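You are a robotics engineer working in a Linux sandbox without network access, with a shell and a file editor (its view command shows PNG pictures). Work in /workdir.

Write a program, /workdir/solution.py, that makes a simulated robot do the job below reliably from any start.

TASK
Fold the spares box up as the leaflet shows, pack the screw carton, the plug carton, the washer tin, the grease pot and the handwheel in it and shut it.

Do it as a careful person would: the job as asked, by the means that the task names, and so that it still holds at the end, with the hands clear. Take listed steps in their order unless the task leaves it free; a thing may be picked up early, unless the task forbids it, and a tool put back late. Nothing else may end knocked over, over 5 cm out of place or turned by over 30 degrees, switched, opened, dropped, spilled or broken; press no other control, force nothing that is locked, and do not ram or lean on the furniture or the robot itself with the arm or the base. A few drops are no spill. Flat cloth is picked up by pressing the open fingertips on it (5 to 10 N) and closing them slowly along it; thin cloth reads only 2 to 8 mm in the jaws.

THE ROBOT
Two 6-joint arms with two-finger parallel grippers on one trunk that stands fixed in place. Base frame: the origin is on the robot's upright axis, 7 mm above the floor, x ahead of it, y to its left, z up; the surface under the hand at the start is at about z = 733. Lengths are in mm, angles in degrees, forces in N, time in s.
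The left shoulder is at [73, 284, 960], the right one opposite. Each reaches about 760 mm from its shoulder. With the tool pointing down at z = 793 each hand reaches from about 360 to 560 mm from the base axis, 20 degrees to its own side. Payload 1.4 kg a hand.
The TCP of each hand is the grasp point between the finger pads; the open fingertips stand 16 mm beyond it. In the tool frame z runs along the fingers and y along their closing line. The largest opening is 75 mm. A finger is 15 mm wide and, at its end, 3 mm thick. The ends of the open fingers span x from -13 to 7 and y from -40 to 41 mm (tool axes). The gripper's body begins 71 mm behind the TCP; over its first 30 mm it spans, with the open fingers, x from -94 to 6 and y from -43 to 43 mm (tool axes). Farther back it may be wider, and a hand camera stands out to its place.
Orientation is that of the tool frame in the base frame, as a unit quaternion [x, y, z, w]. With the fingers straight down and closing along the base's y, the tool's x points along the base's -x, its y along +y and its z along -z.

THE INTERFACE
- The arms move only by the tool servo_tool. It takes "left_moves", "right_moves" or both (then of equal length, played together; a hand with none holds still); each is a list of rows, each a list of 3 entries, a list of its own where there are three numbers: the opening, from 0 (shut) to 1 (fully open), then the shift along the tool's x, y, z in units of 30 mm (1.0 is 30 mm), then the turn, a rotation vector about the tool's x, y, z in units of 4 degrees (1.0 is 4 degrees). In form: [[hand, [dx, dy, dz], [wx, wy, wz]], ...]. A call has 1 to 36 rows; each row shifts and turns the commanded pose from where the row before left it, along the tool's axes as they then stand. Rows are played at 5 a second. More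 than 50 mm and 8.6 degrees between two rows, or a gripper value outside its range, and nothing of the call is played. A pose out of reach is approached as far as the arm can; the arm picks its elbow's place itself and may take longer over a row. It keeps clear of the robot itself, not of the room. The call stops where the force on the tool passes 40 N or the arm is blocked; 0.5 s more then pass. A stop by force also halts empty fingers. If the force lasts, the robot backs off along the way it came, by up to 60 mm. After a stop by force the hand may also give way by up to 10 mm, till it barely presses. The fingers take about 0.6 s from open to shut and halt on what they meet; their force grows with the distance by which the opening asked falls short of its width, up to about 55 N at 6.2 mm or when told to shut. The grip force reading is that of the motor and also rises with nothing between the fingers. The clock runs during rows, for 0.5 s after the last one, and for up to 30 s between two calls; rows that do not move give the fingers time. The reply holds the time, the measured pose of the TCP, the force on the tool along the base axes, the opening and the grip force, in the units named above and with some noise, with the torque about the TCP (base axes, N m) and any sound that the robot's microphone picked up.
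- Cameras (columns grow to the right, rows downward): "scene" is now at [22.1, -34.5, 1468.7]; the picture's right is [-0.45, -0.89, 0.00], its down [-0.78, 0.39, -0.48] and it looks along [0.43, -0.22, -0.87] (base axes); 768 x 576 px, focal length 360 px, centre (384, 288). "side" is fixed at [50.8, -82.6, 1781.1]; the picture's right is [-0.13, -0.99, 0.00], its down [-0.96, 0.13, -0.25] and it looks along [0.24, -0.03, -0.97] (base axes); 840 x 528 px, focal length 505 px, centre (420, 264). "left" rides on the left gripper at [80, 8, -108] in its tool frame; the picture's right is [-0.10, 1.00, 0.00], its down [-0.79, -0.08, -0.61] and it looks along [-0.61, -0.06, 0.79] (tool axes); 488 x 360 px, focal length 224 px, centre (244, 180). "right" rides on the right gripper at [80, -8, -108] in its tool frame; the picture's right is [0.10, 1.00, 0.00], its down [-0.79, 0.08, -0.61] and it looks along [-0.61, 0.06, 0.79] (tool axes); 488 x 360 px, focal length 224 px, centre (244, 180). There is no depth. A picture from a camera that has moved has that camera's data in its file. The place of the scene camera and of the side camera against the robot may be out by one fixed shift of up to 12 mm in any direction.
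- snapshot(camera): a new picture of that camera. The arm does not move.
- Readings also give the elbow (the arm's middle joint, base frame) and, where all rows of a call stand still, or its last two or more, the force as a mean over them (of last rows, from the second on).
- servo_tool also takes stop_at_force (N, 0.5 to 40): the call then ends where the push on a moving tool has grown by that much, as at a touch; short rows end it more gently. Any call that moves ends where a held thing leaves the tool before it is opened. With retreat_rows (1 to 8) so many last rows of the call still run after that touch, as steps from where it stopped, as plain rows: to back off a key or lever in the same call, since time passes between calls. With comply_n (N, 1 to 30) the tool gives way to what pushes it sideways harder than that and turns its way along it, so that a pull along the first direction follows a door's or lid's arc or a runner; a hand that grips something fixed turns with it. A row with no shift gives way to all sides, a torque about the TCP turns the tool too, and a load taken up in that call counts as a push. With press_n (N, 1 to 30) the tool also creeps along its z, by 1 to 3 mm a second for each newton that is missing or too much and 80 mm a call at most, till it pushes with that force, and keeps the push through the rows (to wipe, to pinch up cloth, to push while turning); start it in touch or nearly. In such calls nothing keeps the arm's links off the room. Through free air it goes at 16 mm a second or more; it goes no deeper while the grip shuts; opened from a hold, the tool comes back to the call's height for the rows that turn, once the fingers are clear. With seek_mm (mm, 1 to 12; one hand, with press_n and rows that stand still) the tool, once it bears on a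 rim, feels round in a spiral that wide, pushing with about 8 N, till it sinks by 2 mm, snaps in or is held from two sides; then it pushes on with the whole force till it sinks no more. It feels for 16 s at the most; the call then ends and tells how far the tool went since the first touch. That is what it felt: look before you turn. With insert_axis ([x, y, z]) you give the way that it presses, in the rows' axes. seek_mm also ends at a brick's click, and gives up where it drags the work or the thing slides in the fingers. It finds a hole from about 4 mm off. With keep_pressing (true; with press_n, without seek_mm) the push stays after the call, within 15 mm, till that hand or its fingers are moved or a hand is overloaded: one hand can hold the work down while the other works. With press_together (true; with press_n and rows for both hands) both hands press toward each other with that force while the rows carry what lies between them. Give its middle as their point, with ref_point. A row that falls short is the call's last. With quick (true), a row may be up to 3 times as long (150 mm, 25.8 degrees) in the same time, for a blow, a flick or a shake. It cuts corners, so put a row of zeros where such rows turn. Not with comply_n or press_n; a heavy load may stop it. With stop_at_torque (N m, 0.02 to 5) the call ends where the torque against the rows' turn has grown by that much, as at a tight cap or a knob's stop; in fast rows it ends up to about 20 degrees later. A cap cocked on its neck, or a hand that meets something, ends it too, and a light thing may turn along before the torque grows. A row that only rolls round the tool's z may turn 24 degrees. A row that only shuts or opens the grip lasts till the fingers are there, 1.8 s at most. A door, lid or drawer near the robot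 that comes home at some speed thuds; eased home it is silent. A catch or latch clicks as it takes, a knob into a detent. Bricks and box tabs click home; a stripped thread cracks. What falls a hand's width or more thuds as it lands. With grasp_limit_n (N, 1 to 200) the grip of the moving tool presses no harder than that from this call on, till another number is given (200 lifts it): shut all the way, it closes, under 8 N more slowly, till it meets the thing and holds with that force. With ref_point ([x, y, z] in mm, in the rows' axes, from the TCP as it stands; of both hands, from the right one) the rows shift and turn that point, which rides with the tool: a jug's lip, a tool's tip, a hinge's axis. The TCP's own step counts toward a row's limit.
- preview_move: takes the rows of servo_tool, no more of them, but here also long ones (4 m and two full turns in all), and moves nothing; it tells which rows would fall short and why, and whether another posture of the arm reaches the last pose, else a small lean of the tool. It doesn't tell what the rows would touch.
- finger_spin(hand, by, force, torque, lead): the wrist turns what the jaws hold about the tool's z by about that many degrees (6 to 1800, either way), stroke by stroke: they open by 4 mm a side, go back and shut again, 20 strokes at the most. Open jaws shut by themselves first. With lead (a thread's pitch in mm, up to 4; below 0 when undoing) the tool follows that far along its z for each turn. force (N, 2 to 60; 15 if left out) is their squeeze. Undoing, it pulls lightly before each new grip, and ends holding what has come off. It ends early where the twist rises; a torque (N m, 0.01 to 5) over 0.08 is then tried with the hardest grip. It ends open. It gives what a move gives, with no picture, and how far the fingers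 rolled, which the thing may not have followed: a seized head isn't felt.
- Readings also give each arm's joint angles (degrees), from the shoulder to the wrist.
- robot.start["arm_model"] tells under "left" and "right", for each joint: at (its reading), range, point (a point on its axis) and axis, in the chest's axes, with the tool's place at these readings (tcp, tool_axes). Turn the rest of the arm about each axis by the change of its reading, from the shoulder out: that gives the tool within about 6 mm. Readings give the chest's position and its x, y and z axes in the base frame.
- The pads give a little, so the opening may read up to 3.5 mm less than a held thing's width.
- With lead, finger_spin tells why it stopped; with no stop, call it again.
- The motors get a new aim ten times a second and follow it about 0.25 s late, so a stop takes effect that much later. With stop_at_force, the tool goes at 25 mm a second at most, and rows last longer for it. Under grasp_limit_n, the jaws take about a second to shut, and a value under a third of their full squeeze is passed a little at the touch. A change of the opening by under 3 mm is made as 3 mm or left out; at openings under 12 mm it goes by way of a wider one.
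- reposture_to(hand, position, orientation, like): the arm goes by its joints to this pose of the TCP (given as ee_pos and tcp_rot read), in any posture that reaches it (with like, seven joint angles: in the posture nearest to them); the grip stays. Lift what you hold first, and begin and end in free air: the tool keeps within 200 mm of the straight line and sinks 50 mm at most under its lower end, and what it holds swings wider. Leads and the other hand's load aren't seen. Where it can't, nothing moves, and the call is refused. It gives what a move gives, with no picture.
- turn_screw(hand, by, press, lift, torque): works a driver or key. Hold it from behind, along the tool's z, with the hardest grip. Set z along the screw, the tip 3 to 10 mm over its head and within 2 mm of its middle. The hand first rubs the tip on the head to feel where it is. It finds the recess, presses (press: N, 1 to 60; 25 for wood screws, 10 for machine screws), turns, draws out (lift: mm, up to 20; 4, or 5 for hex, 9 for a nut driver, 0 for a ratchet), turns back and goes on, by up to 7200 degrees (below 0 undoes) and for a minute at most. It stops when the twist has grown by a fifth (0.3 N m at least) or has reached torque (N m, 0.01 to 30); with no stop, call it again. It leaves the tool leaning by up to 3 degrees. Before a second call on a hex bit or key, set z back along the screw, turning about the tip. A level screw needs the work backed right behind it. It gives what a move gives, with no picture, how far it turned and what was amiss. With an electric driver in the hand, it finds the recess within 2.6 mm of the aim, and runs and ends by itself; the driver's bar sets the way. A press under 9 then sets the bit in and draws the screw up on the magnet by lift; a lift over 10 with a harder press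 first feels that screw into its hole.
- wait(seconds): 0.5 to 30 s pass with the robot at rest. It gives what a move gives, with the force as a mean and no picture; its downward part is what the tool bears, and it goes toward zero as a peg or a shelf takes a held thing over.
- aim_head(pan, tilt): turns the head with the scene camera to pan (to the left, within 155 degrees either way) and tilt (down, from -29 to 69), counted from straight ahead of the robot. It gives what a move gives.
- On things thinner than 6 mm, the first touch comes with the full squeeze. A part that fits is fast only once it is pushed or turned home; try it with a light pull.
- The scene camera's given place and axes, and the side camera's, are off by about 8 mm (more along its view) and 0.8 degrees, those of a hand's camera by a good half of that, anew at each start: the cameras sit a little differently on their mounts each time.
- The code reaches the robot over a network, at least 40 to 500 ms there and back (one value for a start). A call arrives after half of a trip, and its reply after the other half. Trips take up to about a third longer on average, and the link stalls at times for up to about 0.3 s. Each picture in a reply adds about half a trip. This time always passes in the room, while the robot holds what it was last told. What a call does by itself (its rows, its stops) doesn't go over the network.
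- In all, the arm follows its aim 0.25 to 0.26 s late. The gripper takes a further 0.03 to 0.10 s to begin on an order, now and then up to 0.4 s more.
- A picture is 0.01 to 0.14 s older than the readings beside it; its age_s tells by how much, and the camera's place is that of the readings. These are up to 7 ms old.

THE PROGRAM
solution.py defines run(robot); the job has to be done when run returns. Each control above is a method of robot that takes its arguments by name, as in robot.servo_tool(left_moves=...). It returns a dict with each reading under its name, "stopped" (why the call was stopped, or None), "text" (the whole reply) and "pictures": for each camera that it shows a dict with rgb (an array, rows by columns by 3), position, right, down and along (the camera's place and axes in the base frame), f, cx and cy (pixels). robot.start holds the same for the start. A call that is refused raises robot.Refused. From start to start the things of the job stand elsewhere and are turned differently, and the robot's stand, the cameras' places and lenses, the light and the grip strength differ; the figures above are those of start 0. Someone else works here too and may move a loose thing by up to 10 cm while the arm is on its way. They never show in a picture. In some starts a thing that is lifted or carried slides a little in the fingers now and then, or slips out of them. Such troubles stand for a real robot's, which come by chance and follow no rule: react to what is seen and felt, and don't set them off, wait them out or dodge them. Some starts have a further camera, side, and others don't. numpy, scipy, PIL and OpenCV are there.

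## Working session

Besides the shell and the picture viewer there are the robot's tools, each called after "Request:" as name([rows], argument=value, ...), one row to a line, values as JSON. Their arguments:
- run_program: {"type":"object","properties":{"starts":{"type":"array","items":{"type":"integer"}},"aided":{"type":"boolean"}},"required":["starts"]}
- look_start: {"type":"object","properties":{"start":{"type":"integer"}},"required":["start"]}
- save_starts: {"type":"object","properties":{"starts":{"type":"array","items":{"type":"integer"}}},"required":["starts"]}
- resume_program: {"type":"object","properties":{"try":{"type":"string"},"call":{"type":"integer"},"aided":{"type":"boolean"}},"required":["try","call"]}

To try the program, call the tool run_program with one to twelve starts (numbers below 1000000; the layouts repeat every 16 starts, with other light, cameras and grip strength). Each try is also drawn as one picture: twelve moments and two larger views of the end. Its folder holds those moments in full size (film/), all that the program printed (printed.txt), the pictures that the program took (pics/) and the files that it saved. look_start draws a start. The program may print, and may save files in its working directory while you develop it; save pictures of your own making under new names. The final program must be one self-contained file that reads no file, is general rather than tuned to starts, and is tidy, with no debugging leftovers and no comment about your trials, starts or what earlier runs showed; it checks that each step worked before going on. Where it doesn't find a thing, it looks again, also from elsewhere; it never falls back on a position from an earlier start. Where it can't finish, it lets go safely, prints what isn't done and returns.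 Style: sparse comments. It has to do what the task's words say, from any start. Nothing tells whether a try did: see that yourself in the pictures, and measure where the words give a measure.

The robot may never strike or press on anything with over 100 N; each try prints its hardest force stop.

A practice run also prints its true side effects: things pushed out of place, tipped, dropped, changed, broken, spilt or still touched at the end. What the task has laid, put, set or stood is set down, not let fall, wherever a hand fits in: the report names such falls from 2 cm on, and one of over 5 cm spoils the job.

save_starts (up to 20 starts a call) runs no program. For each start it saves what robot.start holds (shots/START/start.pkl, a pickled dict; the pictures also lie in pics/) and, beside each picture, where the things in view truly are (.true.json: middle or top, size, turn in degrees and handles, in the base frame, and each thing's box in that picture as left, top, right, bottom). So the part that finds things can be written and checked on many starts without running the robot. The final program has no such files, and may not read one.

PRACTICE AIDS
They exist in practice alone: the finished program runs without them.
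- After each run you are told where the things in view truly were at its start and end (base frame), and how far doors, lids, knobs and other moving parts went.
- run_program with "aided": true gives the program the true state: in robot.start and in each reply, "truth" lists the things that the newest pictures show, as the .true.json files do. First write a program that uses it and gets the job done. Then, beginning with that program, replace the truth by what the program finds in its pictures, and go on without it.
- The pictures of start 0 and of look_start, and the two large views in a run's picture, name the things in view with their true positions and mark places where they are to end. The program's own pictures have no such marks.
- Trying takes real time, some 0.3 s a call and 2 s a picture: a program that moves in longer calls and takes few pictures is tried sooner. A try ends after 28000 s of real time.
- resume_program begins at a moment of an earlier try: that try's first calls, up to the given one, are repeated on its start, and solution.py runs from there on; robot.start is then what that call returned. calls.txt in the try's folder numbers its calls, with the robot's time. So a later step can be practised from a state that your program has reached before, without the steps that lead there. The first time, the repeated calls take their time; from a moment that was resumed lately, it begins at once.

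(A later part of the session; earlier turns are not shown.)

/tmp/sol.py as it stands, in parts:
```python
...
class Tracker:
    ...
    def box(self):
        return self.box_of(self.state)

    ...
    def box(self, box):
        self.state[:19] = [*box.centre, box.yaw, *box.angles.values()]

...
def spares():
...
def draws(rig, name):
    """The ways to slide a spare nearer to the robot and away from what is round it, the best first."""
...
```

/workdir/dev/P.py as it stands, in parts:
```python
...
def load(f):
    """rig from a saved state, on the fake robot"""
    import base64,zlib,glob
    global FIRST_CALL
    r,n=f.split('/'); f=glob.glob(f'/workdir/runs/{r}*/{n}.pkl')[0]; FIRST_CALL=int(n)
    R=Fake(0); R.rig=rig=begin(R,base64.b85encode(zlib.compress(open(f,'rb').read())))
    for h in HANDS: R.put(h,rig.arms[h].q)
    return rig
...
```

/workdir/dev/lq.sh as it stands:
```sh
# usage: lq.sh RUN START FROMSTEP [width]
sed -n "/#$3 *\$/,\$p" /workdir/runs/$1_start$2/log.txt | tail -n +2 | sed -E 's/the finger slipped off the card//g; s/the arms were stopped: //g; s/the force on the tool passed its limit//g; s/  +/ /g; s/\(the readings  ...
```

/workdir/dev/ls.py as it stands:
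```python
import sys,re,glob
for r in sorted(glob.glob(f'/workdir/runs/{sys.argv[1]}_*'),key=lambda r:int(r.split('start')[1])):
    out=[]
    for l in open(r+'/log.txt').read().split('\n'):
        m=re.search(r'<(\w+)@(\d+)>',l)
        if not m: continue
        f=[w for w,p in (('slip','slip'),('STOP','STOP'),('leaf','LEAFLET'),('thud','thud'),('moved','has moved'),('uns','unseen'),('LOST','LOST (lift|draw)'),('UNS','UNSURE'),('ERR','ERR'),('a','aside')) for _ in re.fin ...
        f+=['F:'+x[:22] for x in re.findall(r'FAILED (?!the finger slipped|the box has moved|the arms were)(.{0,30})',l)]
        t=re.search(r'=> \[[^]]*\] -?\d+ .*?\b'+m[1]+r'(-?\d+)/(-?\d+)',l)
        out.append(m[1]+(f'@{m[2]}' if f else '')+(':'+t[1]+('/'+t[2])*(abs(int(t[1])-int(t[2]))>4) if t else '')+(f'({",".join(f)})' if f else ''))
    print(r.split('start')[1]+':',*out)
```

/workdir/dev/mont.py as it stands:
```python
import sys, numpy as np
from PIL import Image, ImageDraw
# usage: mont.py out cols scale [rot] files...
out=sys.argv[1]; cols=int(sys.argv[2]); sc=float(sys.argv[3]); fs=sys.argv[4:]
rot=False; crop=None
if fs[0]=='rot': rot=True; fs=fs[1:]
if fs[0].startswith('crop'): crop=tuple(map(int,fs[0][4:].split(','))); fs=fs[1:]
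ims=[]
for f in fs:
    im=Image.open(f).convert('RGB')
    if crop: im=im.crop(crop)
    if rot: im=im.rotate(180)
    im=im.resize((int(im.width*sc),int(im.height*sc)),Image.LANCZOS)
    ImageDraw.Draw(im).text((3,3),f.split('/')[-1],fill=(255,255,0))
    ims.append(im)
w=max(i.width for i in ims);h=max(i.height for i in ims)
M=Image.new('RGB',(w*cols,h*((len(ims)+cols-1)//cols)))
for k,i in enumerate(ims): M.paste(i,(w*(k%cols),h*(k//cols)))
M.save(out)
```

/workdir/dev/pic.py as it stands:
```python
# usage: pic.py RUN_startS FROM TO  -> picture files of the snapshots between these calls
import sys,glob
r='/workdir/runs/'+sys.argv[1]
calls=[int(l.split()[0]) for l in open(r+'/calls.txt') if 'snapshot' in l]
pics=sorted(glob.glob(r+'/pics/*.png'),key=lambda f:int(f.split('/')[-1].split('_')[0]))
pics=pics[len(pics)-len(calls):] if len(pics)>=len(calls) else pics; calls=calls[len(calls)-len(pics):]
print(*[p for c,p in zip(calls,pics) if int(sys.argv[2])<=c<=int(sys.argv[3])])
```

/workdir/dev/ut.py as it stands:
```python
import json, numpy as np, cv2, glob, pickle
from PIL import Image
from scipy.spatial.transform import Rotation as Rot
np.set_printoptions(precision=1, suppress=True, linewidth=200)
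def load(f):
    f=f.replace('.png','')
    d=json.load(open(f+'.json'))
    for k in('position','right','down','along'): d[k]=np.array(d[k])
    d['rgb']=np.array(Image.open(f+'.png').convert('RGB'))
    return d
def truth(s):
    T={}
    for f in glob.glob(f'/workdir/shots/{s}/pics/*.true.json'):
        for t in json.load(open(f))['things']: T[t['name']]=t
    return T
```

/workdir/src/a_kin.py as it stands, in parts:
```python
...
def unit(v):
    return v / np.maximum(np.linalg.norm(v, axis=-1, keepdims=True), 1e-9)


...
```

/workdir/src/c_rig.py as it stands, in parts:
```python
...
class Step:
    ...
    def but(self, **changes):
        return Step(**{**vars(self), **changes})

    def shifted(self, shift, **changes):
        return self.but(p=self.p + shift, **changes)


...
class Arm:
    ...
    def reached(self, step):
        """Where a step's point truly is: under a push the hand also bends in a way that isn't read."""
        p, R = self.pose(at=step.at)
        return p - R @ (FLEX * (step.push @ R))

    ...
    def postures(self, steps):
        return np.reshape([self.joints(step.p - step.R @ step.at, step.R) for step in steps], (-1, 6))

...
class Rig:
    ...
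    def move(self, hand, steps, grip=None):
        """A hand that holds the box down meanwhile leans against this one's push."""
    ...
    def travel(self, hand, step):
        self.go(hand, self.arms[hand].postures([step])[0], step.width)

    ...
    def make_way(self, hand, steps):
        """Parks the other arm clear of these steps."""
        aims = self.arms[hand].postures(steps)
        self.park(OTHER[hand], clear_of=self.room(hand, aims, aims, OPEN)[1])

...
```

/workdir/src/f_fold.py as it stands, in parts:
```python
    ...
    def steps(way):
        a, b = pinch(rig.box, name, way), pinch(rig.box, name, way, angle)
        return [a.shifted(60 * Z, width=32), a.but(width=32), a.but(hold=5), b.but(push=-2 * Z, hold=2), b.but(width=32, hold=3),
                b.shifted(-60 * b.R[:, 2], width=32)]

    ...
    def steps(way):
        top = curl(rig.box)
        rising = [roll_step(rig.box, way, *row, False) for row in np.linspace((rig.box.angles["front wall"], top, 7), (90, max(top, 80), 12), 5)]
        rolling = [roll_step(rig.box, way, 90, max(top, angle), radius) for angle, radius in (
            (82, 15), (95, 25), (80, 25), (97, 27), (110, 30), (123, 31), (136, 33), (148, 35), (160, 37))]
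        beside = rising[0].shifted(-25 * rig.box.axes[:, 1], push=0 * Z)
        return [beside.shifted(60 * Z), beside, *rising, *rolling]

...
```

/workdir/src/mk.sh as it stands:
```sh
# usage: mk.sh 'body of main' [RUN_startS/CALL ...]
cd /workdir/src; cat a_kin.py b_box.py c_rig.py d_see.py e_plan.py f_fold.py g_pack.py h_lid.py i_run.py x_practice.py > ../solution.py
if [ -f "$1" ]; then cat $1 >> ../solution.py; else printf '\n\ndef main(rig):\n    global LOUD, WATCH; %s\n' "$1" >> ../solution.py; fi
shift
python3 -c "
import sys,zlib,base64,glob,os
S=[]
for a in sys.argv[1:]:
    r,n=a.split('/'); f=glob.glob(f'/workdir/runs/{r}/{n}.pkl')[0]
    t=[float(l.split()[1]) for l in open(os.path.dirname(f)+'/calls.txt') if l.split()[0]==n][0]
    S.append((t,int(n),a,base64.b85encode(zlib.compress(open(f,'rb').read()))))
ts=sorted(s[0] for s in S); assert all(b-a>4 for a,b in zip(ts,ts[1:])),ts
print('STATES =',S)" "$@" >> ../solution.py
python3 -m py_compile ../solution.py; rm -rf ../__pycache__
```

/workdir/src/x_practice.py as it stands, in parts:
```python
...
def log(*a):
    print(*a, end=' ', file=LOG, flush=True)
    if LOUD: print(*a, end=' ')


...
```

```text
truly, at the start (base frame, mm): spares box middle [344.0, 95.0, 739.0], turned 30.0 degrees; screw carton middle [582.0, -260.0, 749.0], turned -131.0 degrees; spares box inside top [344.0, 96.0, 741.0], turned 30.0 degrees; plug carton middle [658.0, 85.0, 749.0], turned 91.0 degrees; washer tin middle [559.0, -89.0, 748.0], turned 14.0 degrees; grease pot middle [501.0, -149.0, 750.0], turned -111.0 degrees; handwheel middle [724.0, -136.0, 750.0], turned 79.0 degrees; spares box back wall middle [287.0, 196.0, 739.0], turned to -0.0 degrees (shut 90.0, open 0.0); spares box left side middle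 [235.0, 32.0, 739.0], turned to 0.0 degrees (shut 90.0, open 0.0); spares box left back ear middle [178.0, 133.0, 739.0], turned to 0.0 degrees (shut 90.0, open 0.0); spares box right side middle [454.0, 157.0, 739.0], turned to 0.0 degrees (shut 90.0, open 0.0); spares box right back ear middle [397.0, 258.0, 739.0], turned to 0.0 degrees (shut 90.0, open 0.0); spares box front wall middle [402.0, -6.0, 739.0], turned to -0.0 degrees (shut 90.0, open 0.0); leaflet middle [493.0, 332.0, 885.0], turned -51.0 degrees; door middle [136.0, -778.0, 997.0], turned to 0.0 degrees (shut 0.0, open 100.0); spares box lid middle [232.0, 292.0, 739.0], turned to 0.0 degrees (shut 90.0, open 0.0)
truly, at the end (base frame, mm): spares box middle [473.0, -84.0, 739.0], turned 20.0 degrees; screw carton middle [437.0, -126.0, 752.0], turned -155.0 degrees; spares box inside top [473.0, -83.0, 741.0], turned 20.0 degrees; plug carton middle [515.0, -99.0, 752.0], turned 50.0 degrees; washer tin middle [509.0, -34.0, 751.0], turned -27.0 degrees; grease pot middle [449.0, -33.0, 753.0], turned -91.0 degrees; handwheel middle [412.0, -73.0, 753.0], turned 62.0 degrees; leaflet middle [493.0, 332.0, 885.0], turned -51.0 degrees; spares box left front ear middle [434.0, -192.0, 764.0], turned to 89.6 degrees (shut 90.0, open 0.0); spares box left side middle [377.0, -118.0, 764.0], turned to 89.4 degrees (shut 90.0, open 0.0); spares box left lid wing middle [382.0, -114.0, 766.0], turned to 92.5 degrees (shut 90.0, open 0.0); spares box wall top middle [503.0, -168.0, 789.0], turned to 81.6 degrees (shut 90.0, open 0.0); spares box front wall middle [504.0, -171.0, 764.0], turned to 89.5 degrees (shut 90.0, open 0.0); spares box inner wall middle [501.0, -164.0, 765.0], turned to 97.4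 degrees (shut 90.0, open 0.0); spares box lid flap middle [500.0, -161.0, 761.0], turned to 88.0 degrees (shut 90.0, open 0.0); spares box lid middle [471.0, -79.0, 785.0], turned to 92.2 degrees (shut 90.0, open 0.0)
truly, parts that move: spares box back wall turns from 90 (shut) to 0 (open) degrees: -0 at the start, -0.2 to 90.5 on the way, 90 at the end; spares box left side turns from 90 (shut) to 0 (open) degrees: 0 at the start, 0 to 148.1 on the way, 89.4 at the end; spares box left back ear turns from 90 (shut) to 0 (open) degrees: 0 at the start, -32 to 158.2 on the way, 89.6 at the end; spares box right side turns from 90 (shut) to 0 (open) degrees: 0 at the start, 0 to 159.7 on the way, 90 at the end; spares box right back ear turns from 90 (shut) to 0 (open) degrees: 0 at the start, -72.9 to 160.8 on the way, 89.6 at the end; spares box front wall turns from 90 (shut) to 0 (open) degrees: -0 at the start, -2.3 to 90.6 on the way, 89.5 at the end; door turns from 0 (shut) to 100 (open) degrees: 0 at the start, 0 to 0 on the way, 0 at the end; spares box lid turns from 90 (shut) to 0 (open) degrees: 0 at the start, -0.2 to 92.2 on the way, 92.2 at the end

start 63: the program ran to its end; ended at 2535 s after 1152 calls; force stops 0; side effects: none; picture: runs/151_start63/film.png
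truly, at the start (base frame, mm): spares box middle [304.0, 93.0, 741.0], turned 39.0 degrees; screw carton middle [739.0, -176.0, 751.0], turned -156.0 degrees; spares box inside top [303.0, 94.0, 743.0], turned 39.0 degrees; plug carton middle [561.0, 37.0, 751.0], turned -11.0 degrees; washer tin middle [501.0, -118.0, 750.0], turned 3.0 degrees; grease pot middle [644.0, -110.0, 752.0], turned 25.0 degrees; handwheel middle [655.0, 70.0, 752.0], turned 119.0 degrees; spares box back wall middle [230.0, 183.0, 741.0], turned to -0.0 degrees (shut 90.0, open 0.0); leaflet middle [479.0, 305.0, 887.0], turned -45.0 degrees; spares box right side middle [401.0, 173.0, 741.0], turned to 0.0 degrees (shut 90.0, open 0.0); spares box right back ear middle [328.0, 262.0, 741.0], turned to 0.0 degrees (shut 90.0, open 0.0); spares box front wall middle [377.0, 3.0, 741.0], turned to -0.0 degrees (shut 90.0, open 0.0); spares box left side middle [206.0, 13.0, 741.0], turned to 0.0 degrees (shut 90.0, open 0.0); spares box left back ear middle [133.0, 102.0, 741.0], turned to 0.0 degrees (shut 90.0, open 0.0); spares box right front ear middle [476.0, 82.0, 741.0], turned to -0.0 degrees (shut 90.0, open 0.0); spares box lid middle [160.0, 269.0, 741.0], turned to 0.0 degrees (shut 90.0, open 0.0)
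truly, at the end (base frame, mm): spares box middle [536.0, -82.0, 741.0], turned 35.0 degrees; screw carton middle [519.0, -130.0, 754.0], turned -174.0 degrees; spares box inside top [535.0, -81.0, 743.0], turned 35.0 degrees; plug carton middle [583.0, -78.0, 754.0], turned 9.0 degrees; washer tin middle [500.0, -38.0, 753.0], turned 141.0 degrees; grease pot middle [555.0, -12.0, 755.0], turned 62.0 degrees; handwheel middle [474.0, -78.0, 755.0], turned 154.0 degrees; leaflet middle [479.0, 305.0, 887.0], turned -45.0 degrees; spares box left side middle [454.0, -141.0, 766.0], turned to 89.6 degrees (shut 90.0, open 0.0); spares box left front ear middle [529.0, -196.0, 766.0], turned to 89.6 degrees (shut 90.0, open 0.0); spares box left back ear middle [425.0, -53.0, 766.0], turned to 89.5 degrees (shut 90.0, open 0.0); spares box lid middle [532.0, -76.0, 787.0], turned to 94.6 degrees (shut 90.0, open 0.0); spares box wall top middle [588.0, -154.0, 791.0], turned to 80.5 degrees (shut 90.0, open 0.0); spares box inner wall middle [586.0, -151.0, 767.0], turned to 98.6 degrees (shut 90.0, open 0.0); spares box lid flap middle [583.0, -147.0, 763.0], turned to 85.2 degrees (shut 90.0, open 0.0); spares box front wall middle [590.0, -157.0, 766.0], turned to 89.5 degrees (shut 90.0, open 0.0)
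truly, parts that move: spares box back wall turns from 90 (shut) to 0 (open) degrees: -0 at the start, -0.1 to 90.5 on the way, 87.6 at the end; spares box right side turns from 90 (shut) to 0 (open) degrees: 0 at the start, 0 to 159.9 on the way, 90.1 at the end; spares box right back ear turns from 90 (shut) to 0 (open) degrees: 0 at the start, -74.5 to 152.5 on the way, 89.4 at the end; spares box front wall turns from 90 (shut) to 0 (open) degrees: -0 at the start, -7.3 to 90.6 on the way, 89.5 at the end; spares box left side turns from 90 (shut) to 0 (open) degrees: 0 at the start, 0 to 150.7 on the way, 89.6 at the end; spares box left back ear turns from 90 (shut) to 0 (open) degrees: 0 at the start, -43.8 to 156.3 on the way, 89.5 at the end; spares box right front ear turns from 90 (shut) to 0 (open) degrees: -0 at the start, -74.5 to 156.4 on the way, 89.6 at the end; spares box lid turns from 90 (shut) to 0 (open) degrees: 0 at the start, 0 to 94.6 on the way, 94.6 at the end
```

```bash
cd /workdir/dev; ls ../runs/151_start53 2>/dev/null | head -3; python3 ls.py 151 2>&1 | cut -c1-420; sh lq.sh 151 57 8 900 | head -1;  sh lq.sh 151 60 8 1500 | head -1; grep -o "\[[0-9]* STOP[^]]*\]" ../runs/151_start{49,60}/log.txt | cut -c1-110
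```

```text
146.pkl
263.pkl
303.pkl
48: rs ls@148(a,a) lfe rfe lbe rbe wt wt p lf rlw@756(slip) rlw llw l bw bw end
49: rs ls@134(STOP) ls lfe rfe@317(a,a) lbe rbe wt wt p lf rlw llw l bw bw bw end
51: rs ls lfe rfe@284(slip) rfe lbe@373(a,a) rbe wt wt@546(STOP) p@649(uns,uns,uns,uns,uns,uns,uns) lf rlw llw l bw bw bw end
52: rs ls@146(a) lfe rfe rfe lbe@406(a) rbe wt wt p lf rlw llw l bw bw end
53: ls rs lfe rfe lbe@343(a) rbe wt wt@518(STOP) p lf rlw@771(slip) rlw
54: rs ls@152(slip) lfe rfe lbe rbe wt@473(a) wt p lf@718(slip) rlw llw@897(slip) llw l bw bw end
55: ls@50(UNS) ls rs lfe rfe lbe@366(a,a) rbe wt wt p lf rlw llw l bw bw bw end
57: ls rs@173(a,a) lfe rfe lbe rbe wt wt p lf rlw llw l bw bw end
58: rs ls@169(a) lfe rfe@340(slip) rfe@388(slip) rfe lbe rbe wt@574(a) wt@640(STOP) p lf rlw llw l bw bw end
60: ls rs lfe rfe lbe@315(a,a) rbe wt wt@487(moved,UNS) wt@517(STOP) p@607(STOP,STOP,STOP,STOP,uns,uns,uns,uns,uns,uns,uns,uns,uns,uns,uns,uns,uns,uns,uns,uns,uns,uns,uns,uns,uns,uns,uns,uns,uns,uns,uns,uns,uns,uns,uns,uns,uns,uns,uns,uns,uns,uns,uns,uns,uns,uns,uns,uns,uns,uns,uns,uns,uns,uns,uns,uns,uns,uns,uns,uns,uns,uns,uns,uns,uns,uns,uns,uns,uns,uns,uns,uns,ERR,F:the plug carton could ,F:the plug carton could 
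62: rs ls lfe rfe lbe rbe wt wt p lf rlw llw@846(slip) llw l bw bw end
63: rs ls@155(a) lfe rfe rfe lbe@422(STOP,uns,LOST,a) rbe wt wt@598(STOP) p lf rlw llw l bw bw bw end
<p@619> | washer tin place -150->-30 380,-20,36 slid l 6 6 plan-27 r lookr 1 held lift 6.0 | screw carton plan-27 r lookr 0 held lift 4.0 | grease pot plan-27 r lookr 2 held lift 4.0 | plug carton plan-27 r lookr 3 held draw 200.0 lookr 12 held lift 8.0 | handwheel plan-27 r lookr 4 held draw 291.0 lookr 3 held lift 1.0 #9 
<p@607> | screw carton plan-33 r lookr 2 held lift 4.0 | washer tin plan-33 r lookr 2 held lift 8.0 | grease pot plan-33 r lookr 3 held lift 2.0 | handwheel plan-33 r lookl 2 held lift 4.0 | plug carton plan-33 r lookr 5 unseen held draw 295.0 lookr 2 unseen held draw 295.0 lookr 2 [698 STOP stopped in row 19 (right hand): ] [] FAILED stopped in row 19 (right hand): at 40 N  Dr | plug carton plan-33 r lookr 2 unseen held draw 295.0 lookr 2 unseen held draw 296.0 lookr 5 unseen held draw 296.0 lookr 5 unseen held draw 296.0 lookr 5 unseen held draw 295.0 lookr 2 unseen held draw 295.0 lookr 2 unseen held draw 295.0 lookr 3 unseen held draw 295.0 Dr lookr 2 unseen held draw 295.0 FAILED the plug carton could not be moved <err@1640> ERR Failed('these could not be packed: plug carton') ['job:2261', 'pack_all:1993'] 
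../runs/151_start49/log.txt:[158 STOP stopped in row 18 (left hand): the force on the tool passed its limit ]
../runs/151_start60/log.txt:[559 STOP stopped in row 2 (right hand): the held thing left the tool; the comma]
../runs/151_start60/log.txt:[698 STOP stopped in row 19 (right hand): the force on the tool passed its limit]
../runs/151_start60/log.txt:[1009 STOP stopped in row 19 (right hand): the force on the tool passed its limit]
../runs/151_start60/log.txt:[1482 STOP stopped in row 19 (right hand): the force on the tool passed its limit]
../runs/151_start60/log.txt:[1510 STOP stopped in row 19 (right hand): the force on the tool passed its limit]
```

```bash
cd /workdir/dev; tail -2 ../runs/151_start53/mem.txt; tail -c 300 ../runs/151_start53/log.txt; ls ../runs/151_start53 | grep -v pkl; echo; grep " pc " ../runs/151_start60/spots.txt 2>/dev/null | head -3; python3 - <<'E'
from P import *
rig=load('151_start60/1640'); n='plug carton'; sp=rig.spares[n]; print(sp.foot,rig.box.centre)
for o in draws(rig,n)[:40:10]:
    print(o.hand,round(o.merit),o.way.R[:,2],o.way.R[:,0],o.steps[2].p-o.way.p,rig.arms[o.hand].postures([o.way,o.steps[2]]))
E
sed -n 672,700p ../runs/151_start60/calls.txt | awk '{printf "%s:%s ",$1,substr($4,1,2)}'; F=$(python3 pic.py 151_start60 666 684); echo $F | sed 's/[^ ]*pics.//g'; python3 mont.py /workdir/v/a.png 4 0.8 $(echo $F | tr ' ' '\n' | grep -v scene | head -4)
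```

```text
771 486 143
829 486 145
lid r 9 9 plan-47 l (25, -1, 20) -55,245 peak47,1N peak127,-3N g nan/67/68  g nan/65/67  #10 
1409s <rlw@771> plan-42 l (15, -1, 20) -50,243 peak54,2N peak162,-9N g nan/11/11  slip 0 [36.7 -8.9  0.1] FAILED the finger slipped off the card g nan/40/41  
1513s <rlw@829> plan-40 l (15, -1, 20) -50,243 log.txt
mem.txt
pics
printed.txt
solution.py

[677.  -40.  741.3] [ 345.6 -107.3  741.3]
right -106 [ 0.6  0.5 -0.6] [-0.2 -0.7 -0.7] [-103.9  -60.     0. ] [[ 22.5  73.4  47.1  12.6  78.9 -33.7]
 [ 20.4  48.  100.1 -14.2  77.3 -35.1]]
right -107 [ 0.7  0.1 -0.7] [-0.4  0.9 -0.2] [-103.9  -60.     0. ] [[ 20.9  71.8  52.1  13.8  95.6  77.3]
 [ 18.3  48.  102.3 -12.4  93.8  75.5]]
right -108 [ 0.5  0.6 -0.6] [ 0.3 -0.8 -0.5] [-84.9 -84.9   0. ] [[ 21.5  71.1  54.   10.5  69.2 -70.7]
 [ 15.3  49.5  99.1 -10.7  64.8 -75.5]]
right -108 [ 0.6  0.5 -0.6] [-0.7  0.7 -0.2] [-103.9  -60.     0. ] [[ 15.7  76.7  45.8  11.7  73.8  61.6]
 [ 11.8  52.2  98.2 -15.   71.   58.9]]
672:se 673:se 674:wa 675:sn 676:se 677:wa 678:sn 679:se 680:wa 681:sn 682:se 683:wa 684:sn 685:se 686:se 687:wa 688:sn 689:se 690:wa 691:sn 692:se 693:wa 694:sn 695:se 696:wa 697:sn 698:se 699:se 700:se 705_right.png 708_scene.png 712_right.png 715_scene.png 718_right.png 721_scene.png
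```

View /workdir/v/a.png

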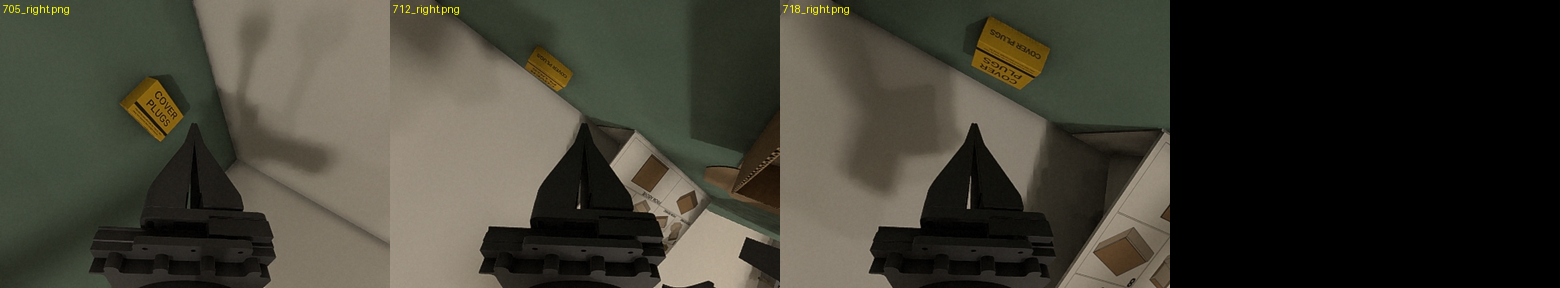

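```bash
cat > /tmp/m.py <<'E'


def main(rig):
    global LOUD
    LOUD = True; name = 'plug carton'
    plan = draws(rig, name)[0]; arm = rig.arms[plan.hand]
    rig.make_way(plan.hand, plan.steps); rig.travel(plan.hand, plan.steps[0])
    (_, above, there), down = plan.steps[:3], plan.way
    push = 2.5 * unit(there.p - down.p) - 5 * Z
    for s in [down.shifted(8 * Z), down.but(push=-5 * Z, speed=18, hold=2), down.but(push=push), *[down.shifted(k * (there.p - down.p), push=push) for k in (0.08, 0.16, 0.3, 0.6)], there.but(push=push, hold=1), there, above]:
        rig.move(plan.hand, [s]); r = rig.robot.last; rig.robot.snapshot(camera=plan.hand)
        log('\n', s.p - down.p, arm.reached(s) - down.p, r[plan.hand + '_ft_force'], arm.q - arm.told, rig.robot.T.get(name, {}).get('centre'))
E
cd /workdir/src; sh mk.sh /tmp/m.py 151_start60/607
```

```text
(no output)
```

Request:
resume_program(try="151_start60", call=607, aided=true)

```text
start 60: the program ran to its end; ended at 1269 s after 21 calls; force stops 0; side effects: none; picture: runs/152_start60/film.png
truly, at the start (base frame, mm): spares box middle [340.0, 34.0, 741.0], turned 44.0 degrees; screw carton middle [490.0, -228.0, 750.0], turned -105.0 degrees; spares box inside top [339.0, 35.0, 742.0], turned 44.0 degrees; plug carton middle [673.0, -34.0, 750.0], turned -43.0 degrees; washer tin middle [559.0, -162.0, 749.0], turned 178.0 degrees; grease pot middle [594.0, -225.0, 751.0], turned -139.0 degrees; handwheel middle [603.0, 69.0, 751.0], turned 52.0 degrees; spares box back wall middle [259.0, 117.0, 741.0], turned to -0.0 degrees (shut 90.0, open 0.0); spares box left back ear middle [169.0, 29.0, 741.0], turned to 0.0 degrees (shut 90.0, open 0.0); spares box left side middle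 [250.0, -54.0, 741.0], turned to 0.0 degrees (shut 90.0, open 0.0); spares box lid middle [181.0, 196.0, 741.0], turned to 0.0 degrees (shut 90.0, open 0.0); spares box front wall middle [421.0, -49.0, 741.0], turned to -0.0 degrees (shut 90.0, open 0.0); spares box right back ear middle [349.0, 205.0, 741.0], turned to 0.0 degrees (shut 90.0, open 0.0); spares box right side middle [430.0, 122.0, 741.0], turned to 0.0 degrees (shut 90.0, open 0.0); spares box left front ear middle [332.0, -138.0, 741.0], turned to -0.0 degrees (shut 90.0, open 0.0); spares box wall top middle [441.0, -69.0, 741.0], turned to -0.0 degrees (shut 90.0, open 0.0)
truly, at the end (base frame, mm): spares box middle [339.0, -99.0, 741.0], turned 18.0 degrees; screw carton middle [484.0, -329.0, 750.0], turned -133.0 degrees; spares box inside top [338.0, -98.0, 742.0], turned 18.0 degrees; plug carton middle [574.0, -90.0, 750.0], turned -45.0 degrees; washer tin middle [550.0, -290.0, 749.0], turned 134.0 degrees; grease pot middle [594.0, -225.0, 751.0], turned -139.0 degrees; handwheel middle [563.0, 30.0, 751.0], turned 50.0 degrees; spares box right side middle [435.0, -67.0, 765.0], turned to 90.1 degrees (shut 90.0, open 0.0); spares box right front ear middle [435.0, -160.0, 765.0], turned to 89.6 degrees (shut 90.0, open 0.0); spares box right back ear middle [381.0, 8.0, 765.0], turned to 90.4 degrees (shut 90.0, open 0.0); spares box wall top middle [367.0, -183.0, 790.0], turned to 82.0 degrees (shut 90.0, open 0.0); spares box inner wall middle [365.0, -180.0, 767.0], turned to 97.1 degrees (shut 90.0, open 0.0); spares box front wall middle [368.0, -186.0, 765.0], turned to 89.5 degrees (shut 90.0, open 0.0); leaflet middle [459.0, 287.0, 886.0], turned -51.0 degrees; spares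 box lid flap middle [233.0, 218.0, 741.0], turned to 0.0 degrees (shut 90.0, open 0.0); spares box back wall middle [302.0, 11.0, 741.0], turned to 0.0 degrees (shut 90.0, open 0.0)
truly, parts that move: spares box back wall turns from 90 (shut) to 0 (open) degrees: -0 at the start, -0.1 to 0.5 on the way, 0 at the end; spares box left back ear turns from 90 (shut) to 0 (open) degrees: 0 at the start, -62.8 to 156.1 on the way, 88.5 at the end; spares box left side turns from 90 (shut) to 0 (open) degrees: 0 at the start, 0 to 156.1 on the way, 90.3 at the end; spares box lid turns from 90 (shut) to 0 (open) degrees: 0 at the start, -0.1 to 0.1 on the way, -0 at the end; spares box front wall turns from 90 (shut) to 0 (open) degrees: -0 at the start, -2.3 to 90.6 on the way, 89.5 at the end; spares box right back ear turns from 90 (shut) to 0 (open) degrees: 0 at the start, -77.7 to 159.8 on the way, 90.4 at the end; spares box right side turns from 90 (shut) to 0 (open) degrees: 0 at the start, 0 to 160.8 on the way, 90.1 at the end; spares box left front ear turns from 90 (shut) to 0 (open) degrees: -0 at the start, -60 to 158.6 on the way, 89.6 at the end

 [0. 0. 8.] [-0.8 -1.1  8.6] [-0.3, 0.3, 0.7] [-0.3 -1.   0.2  0.1  0.1 -0.3] [673.0, -34.0, 750.0] 
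 [0. 0. 0.] [-4.8 -3.4 -4.3] [-2.5, -1.1, 6.0] [-0.3 -3.3 -1.3 -3.1 -0.6  0.4] [673.0, -34.0, 750.0] 
 [0. 0. 0.] [-4.5 -3.5 -4.2] [2.3, 0.1, 7.0] [-0.2 -3.5 -2.1 -5.3 -0.9  0.6] [673.0, -34.0, 750.0] 
 [-8.3 -4.8  0. ] [-9.6 -5.7 -4.1] [5.7, 2.3, 2.9] [ 0.2 -1.8 -2.1 -6.9 -0.7  1.2] [668.0, -36.0, 750.0] 
 [-16.6  -9.6   0. ] [-18.   -9.7  -4.1] [5.7, 2.7, 3.8] [ 0.3 -1.7 -2.  -7.2 -0.7  1.4] [660.0, -40.0, 750.0] 
 [-31.2 -18.    0. ] [-32.6 -17.2  -3.9] [4.2, 2.1, 4.0] [ 0.4 -1.6 -2.1 -7.2 -0.8  1.5] [646.0, -48.0, 750.0] 
 [-62.4 -36.    0. ] [-64.  -35.   -3.1] [3.6, 2.7, 3.9] [ 0.4 -1.5 -2.3 -6.8 -0.8  1.3] [615.0, -66.0, 750.0] 
 [-103.9  -60.     0. ] [-105.4  -58.4   -2.3] [2.7, 1.2, 3.5] [ 0.6 -1.4 -2.4 -6.4 -0.7  1.3] [575.0, -90.0, 750.0] 
 [-103.9  -60.     0. ] [-105.5  -57.8   -1.3] [1.9, 1.2, -1.4] [ 0.3  0.8 -0.4  0.2  0.   0.3] [574.0, -90.0, 750.0] 
 [-103.9  -60.    50. ] [-105.8  -59.1   47.2] [0.0, 0.9, -1.6] [ 0.1  0.9  0.8 -0.8 -0.   0.3] [574.0, -90.0, 750.0]
```

```bash
cd /workdir/src; wc -l *.py; cat g_pack.py; cat i_run.py
```

```text
   160 a_kin.py
   106 b_box.py
   393 c_rig.py
   604 d_see.py
   237 e_plan.py
   309 f_fold.py
    23 final.py
   184 g_pack.py
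   114 h_lid.py
    30 i_run.py
   138 x_practice.py
  2298 total


# ---------------------------------------------------------------- packing

CARTON_SLOTS = [(-41, -28), (41, -28)]
ROUND_SLOTS = [(-55, 38), (0, 58), (55, 38)]


def grasps(rig, name, pitches):
    """The ways to set the open fingers round a spare, each with the yaw and the width that it then has in them."""
    spare, options = rig.spares[name], []
    ways = product(range(0, 360, 15), (0,)) if spare.round else product(range(0, 360, 90), (-12, 0, 12))
    for (side, skew), pitch in product(ways, pitches):
        width, height = spare.hub if spare.hub and pitch < 35 else (np.roll(spare.size[:2], side // 90)[1], 0)
        if width + abs(skew) * 0.6 < 68:
            p, R, steep = spare.foot + height * Z, leaning(spare.yaw + side + skew) @ rot(Y, -pitch), max(pitch - 31, 0)
            down = Step(p, R, min(1.35 * width + 11 + abs(skew) / 2, OPEN), lowest(R), speed=45)
            over = down.but(p=p + 60 * Z - R[:, 2] * (16 + steep * np.array([6, 6, 1])), R=R @ rot(Y, steep))
            options += [Option(hand, [over, down], (pitch / 18) ** 2 + abs(skew) / 2 + width / 3, (spare.yaw + skew, width)) for hand in HANDS]
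    return rig.rate(options, ("bench", "walls", "base", name))


def taken(steps, spare, goal, turn=0):
    """These steps round a spare, once it stands elsewhere."""
    return [step.but(p=goal + rot(Z, turn) @ (step.p - spare.foot), R=rot(Z, turn) @ step.R) for step in steps]


def transfers(rig, name, goals):
    """The ways to lift a spare to one of these places, the best first."""
    spare, options = rig.spares[name], []
    pitches = (-12, 0, 12, 22, 31) if stretch(np.array(goals)).max() < 570 else (0, 16, 31, 38, 45)
    for grasp, turn in product(grasps(rig, name, pitches)[:90], range(0, 360, 30)):
        (over, down), (yaw, width) = grasp.steps, grasp.way
        turned_steps = taken(grasp.steps, spare, 0, rig.box.yaw + turn - yaw)
        cost = (0 if spare.round else 10 * abs(heading(turn)[1])) - grasp.merit
        for rank, goal in enumerate(goals):
            options.append(Option(grasp.hand, [over, *(step.shifted(goal, width=width + 14) for step in turned_steps)], cost + rank / 2, down))
    return [option for option in rig.rate(options, ("bench", "base", name)) if option.merit > -65]


def stretch(p):
    return np.hypot(p[..., 0] - 60, np.abs(p[..., 1]) - 300)


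def touches(rig, name):
    """The ways to set the shut fingertips on top of a spare."""
    spare, options = rig.spares[name], []
    for yaw, toward, lean in product(range(0, 360, 20), range(-72, 73, 12), range(15, 81, 5)):
        R = leaning(yaw, toward, lean)
        down = Step(spare.foot + spare.size[2] * Z, R, 0, lowest(R), speed=30)
        options += [Option(hand, [down.shifted(50 * Z), down], lean / 8) for hand in HANDS]
    return rig.rate(options, ("bench", "walls", "base", name))


def draws(rig, name):
    """The ways to slide a spare nearer to the robot and away from what is round it, the best first."""
    spare, things = rig.spares[name], rig.walls + rig.things(rig.box, ("bench", "base", name))
    goals = np.array([spare.foot + far * heading(way) for far in (40, 80, 120) for way in range(0, 360, 15)])
    gaps = block_gaps(np.linspace(spare.foot, goals, 9) + 10 * Z, spare.radius, things)
    clear = (gaps.min(0) >= np.minimum(gaps[0], 10)) & (rig.inland(goals) > 70)
    costs = np.maximum(stretch(goals), 450) / 4 - block_gaps(goals, 90, rig.walls) / 4 - np.minimum(gaps[-1], 40) / 2
    options = []
    for touch, k in product(touches(rig, name)[:40], np.flatnonzero(clear)):
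        over, down = touch.steps
        midway = [down.shifted(share * (goals[k] - spare.foot)) for share in (0.25, 0.5, 0.75)]
        options.append(Option(touch.hand, [over, *taken(touch.steps, spare, goals[k]), *midway], costs[k] - touch.merit, down))
    return rig.rate(options, ("bench", "walls", "base", name))


def draw(rig, plan):
    (_, above, there), down = plan.steps[:3], plan.way
    push = 2.5 * unit(there.p - down.p) - 5 * Z
    rig.move(plan.hand, [down.shifted(8 * Z), down.but(push=-5 * Z, speed=18, hold=2), down.but(push=push), there.but(push=push, hold=1), there, above])
    return True


def carry(rig, plan):
    """Returns whether the spare stayed in the fingers all the way. If the arm is stopped, the spare is put back."""
    arm, (over, above, there), down = rig.arms[plan.hand], plan.steps, plan.way
    rig.move(arm.name, [down.shifted(8 * Z), down.but(speed=18)])
    down = down.but(push=np.clip(0.15 * (down.p - arm.reached(down)), -2, 2) - 2 * Z)
    rig.move(arm.name, [down, down.but(width=0, hold=7)], 30 if down.width < 50 else 14)
    log_grasp(rig, arm, down)
    clear = over
    try:
        for leg in [over], [above.but(speed=110)], [there.shifted(8 * Z), there.but(push=-1.5 * Z, speed=18, hold=1)]:
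            if arm.opening > 10:
                rig.move(arm.name, [step.but(width=0) for step in leg])
                clear = over if leg[0] is over else above
    except Failed:
        rig.move(arm.name, [step.but(width=0) for step in (clear, over, down)])
        raise
    held, (p, R) = arm.opening > 10, arm.pose(arm.aim, down.at)
    rig.move(arm.name, [clear.but(p=p, R=R, hold=4), clear])
    return held


def deliver(rig, name, goals):
    """Gets a spare to one of these places, sliding it nearer first if it can't be lifted from where it is."""
    eyes, spare, seen_by = rig.eyes, rig.spares[name], None
    for _ in range(18):
        lifts, before = transfers(rig, name, goals), spare.foot
        plan = max(lifts or draws(rig, name), key=lambda option: option.merit + 12 * (option.hand == seen_by), default=None)
        if not plan:
            break
        rig.make_way(plan.hand, plan.steps)
        rig.travel(plan.hand, plan.steps[0])
        if not seen_by:
            if not eyes.spot(name, eyes.glance(plan.hand), 260) or np.linalg.norm(spare.foot - before) > 25:
                log('unseen')
                eyes.search(name)
            seen_by = np.linalg.norm(spare.foot - before) < 25 and plan.hand
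            log(f'look{plan.hand[0]}', round(np.linalg.norm(spare.foot - before)))
            continue
        eyes.confirm()
        seen_by, held = None, (carry if lifts else draw)(rig, plan)
        spare.foot = spare.foot + held * (plan.steps[2].p - plan.way.p)
        if not (held and eyes.spot(name, eyes.glance(plan.hand), 60)):
            log('unseen')
            eyes.search(name)
        log('held' if held else 'LOST', 'lift' if lifts else 'draw', np.linalg.norm(goals - spare.foot, axis=1).min().round())
        if held and np.linalg.norm(goals - spare.foot, axis=1).min() < 11:
            spare.tries = 0
            return
    raise Failed(f"the {name} could not be moved")


def clear_way(rig, goal):
    """Sets the spares that would be in the way of the box aside, toward the bench's end."""
    poses = np.linspace([*rig.box.centre, rig.box.yaw], [*goal.centre, goal.yaw], 11)
    spots = np.array([(x, y, goal.centre[2]) for x, y in product(range(250, 740, 14), range(-700, 200, 14))])
    spots = spots[(rig.inland(spots) > 55) & (stretch(spots) < 650) & (block_gaps(spots, 65, rig.walls) > 0)]
    for name, spare in rig.loose().items():
        if leeway(rig.box, poses[1:], spare.foot).min() < spare.radius + 8 and spare.tries < 2:
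            gaps = np.minimum(leeway(rig.box, poses[:, None], spots).min(0) - spare.radius - 18,
                              block_gaps(spots, spare.radius + 8, rig.things(rig.box, ("bench", name))))
            costs = spots @ rig.bench[0][1][:, 1] / 8 + np.maximum(stretch(spots), 560) / 6 - np.minimum(gaps, 25)
            free = []
            for k in np.argsort(costs):
                if gaps[k] > 0 and all(np.linalg.norm(spots[k] - other) > 25 for other in free):
                    free.append(spots[k])
            log('aside', name, len(free))
            spare.tries += 1
            if not free:
                raise Failed(f"there is no room for the {name}")
            deliver(rig, name, free[:24])


def vacancies(rig, name):
    """The free slots for a spare in the box or, if others have strayed onto them, any free spots there."""
    spare, others = rig.spares[name], rig.things(rig.box, (*ALL_CARD, name))
    for spots, radius in ((ROUND_SLOTS if spare.round else CARTON_SLOTS, 20), (product(range(-50, 51, 20), repeat=2), spare.radius)):
        spots = np.array([rig.box.at(*spot, CARD) for spot in spots])
        free = block_gaps(spots + 10 * Z, radius, others) > 0
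        if free.any():
            return spots[free]
    raise Failed(f"there is no room for the {name}")


def pack_all(rig):
    def ways(box):
        turns = [box.axes @ leaning(yaw) @ rot(Y, -pitch) for yaw, pitch in product((0, 180), (0, 15))]
        steps = [[Step(box.at(*slot, 15), R, 50) for slot in CARTON_SLOTS + ROUND_SLOTS] for R in turns]
        return [([Option(hand, own, 10) for own in steps], (*ALL_CARD, *rig.spares))]

    hand = HANDS[int(sum(spare.foot[1] for spare in rig.spares.values()) < 0)]
    log_start(rig, 'pack')
    for _ in range(14):
        name, spare = min(rig.loose().items(), key=lambda item: (item[1].tries, stretch(item[1].foot)))
        log('|', name)
        try:
            arrange(rig, ways)
            spare.tries += 1
            deliver(rig, name, vacancies(rig, name))
        except Failed as failure:
            log('FAILED', failure)
            rig.let_go()
            rig.eyes.track()
            rig.eyes.count(rig.spares)
        if not rig.loose():
            rig.eyes.count(rig.spares)
        if not rig.loose():
            return
    raise Failed("these could not be packed: " + ", ".join(rig.loose()))


# ---------------------------------------------------------------- the job

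JOB = [
    ("find the things", lambda rig: rig.eyes.survey()),
    ("fold the sides up", fold_sides),
    *((f"turn the {ear} in", fold, turn_in, 80, ear) for ear in EARS),
    ("raise the front wall", fold, raise_front, 40, "wall top", "inner wall"),
    ("lock the front wall", fold, lock_front, 165, "wall top", "inner wall"),
    ("check the back ears", check_ears),
    ("pack the spares", pack_all),
    ("fold the lid flap", fold, turn_up, 58, "lid flap"),
    *((f"fold the {wing}", fold, turn_up, 85, wing) for wing in WINGS),
    ("crease the lid", fold, hoist, 5, "lid"),
    ("raise the back wall", fold, hoist, 24, "back wall", "lid"),
    ("shut the lid", fold, shut_lid, 177, "back wall", "lid"),
]


def run(robot):
    rig = Rig(robot)
    for done, (_, step, *details) in enumerate(JOB):
        try:
            step(rig, *details)
        except (Failed, robot.Refused) as failure:
            rig.let_go()
            print(f"Stopped, as {failure}. Still to do:", "; ".join(what for what, *_ in JOB[done:]))
            return
    print("The box is folded, packed and shut.")
```

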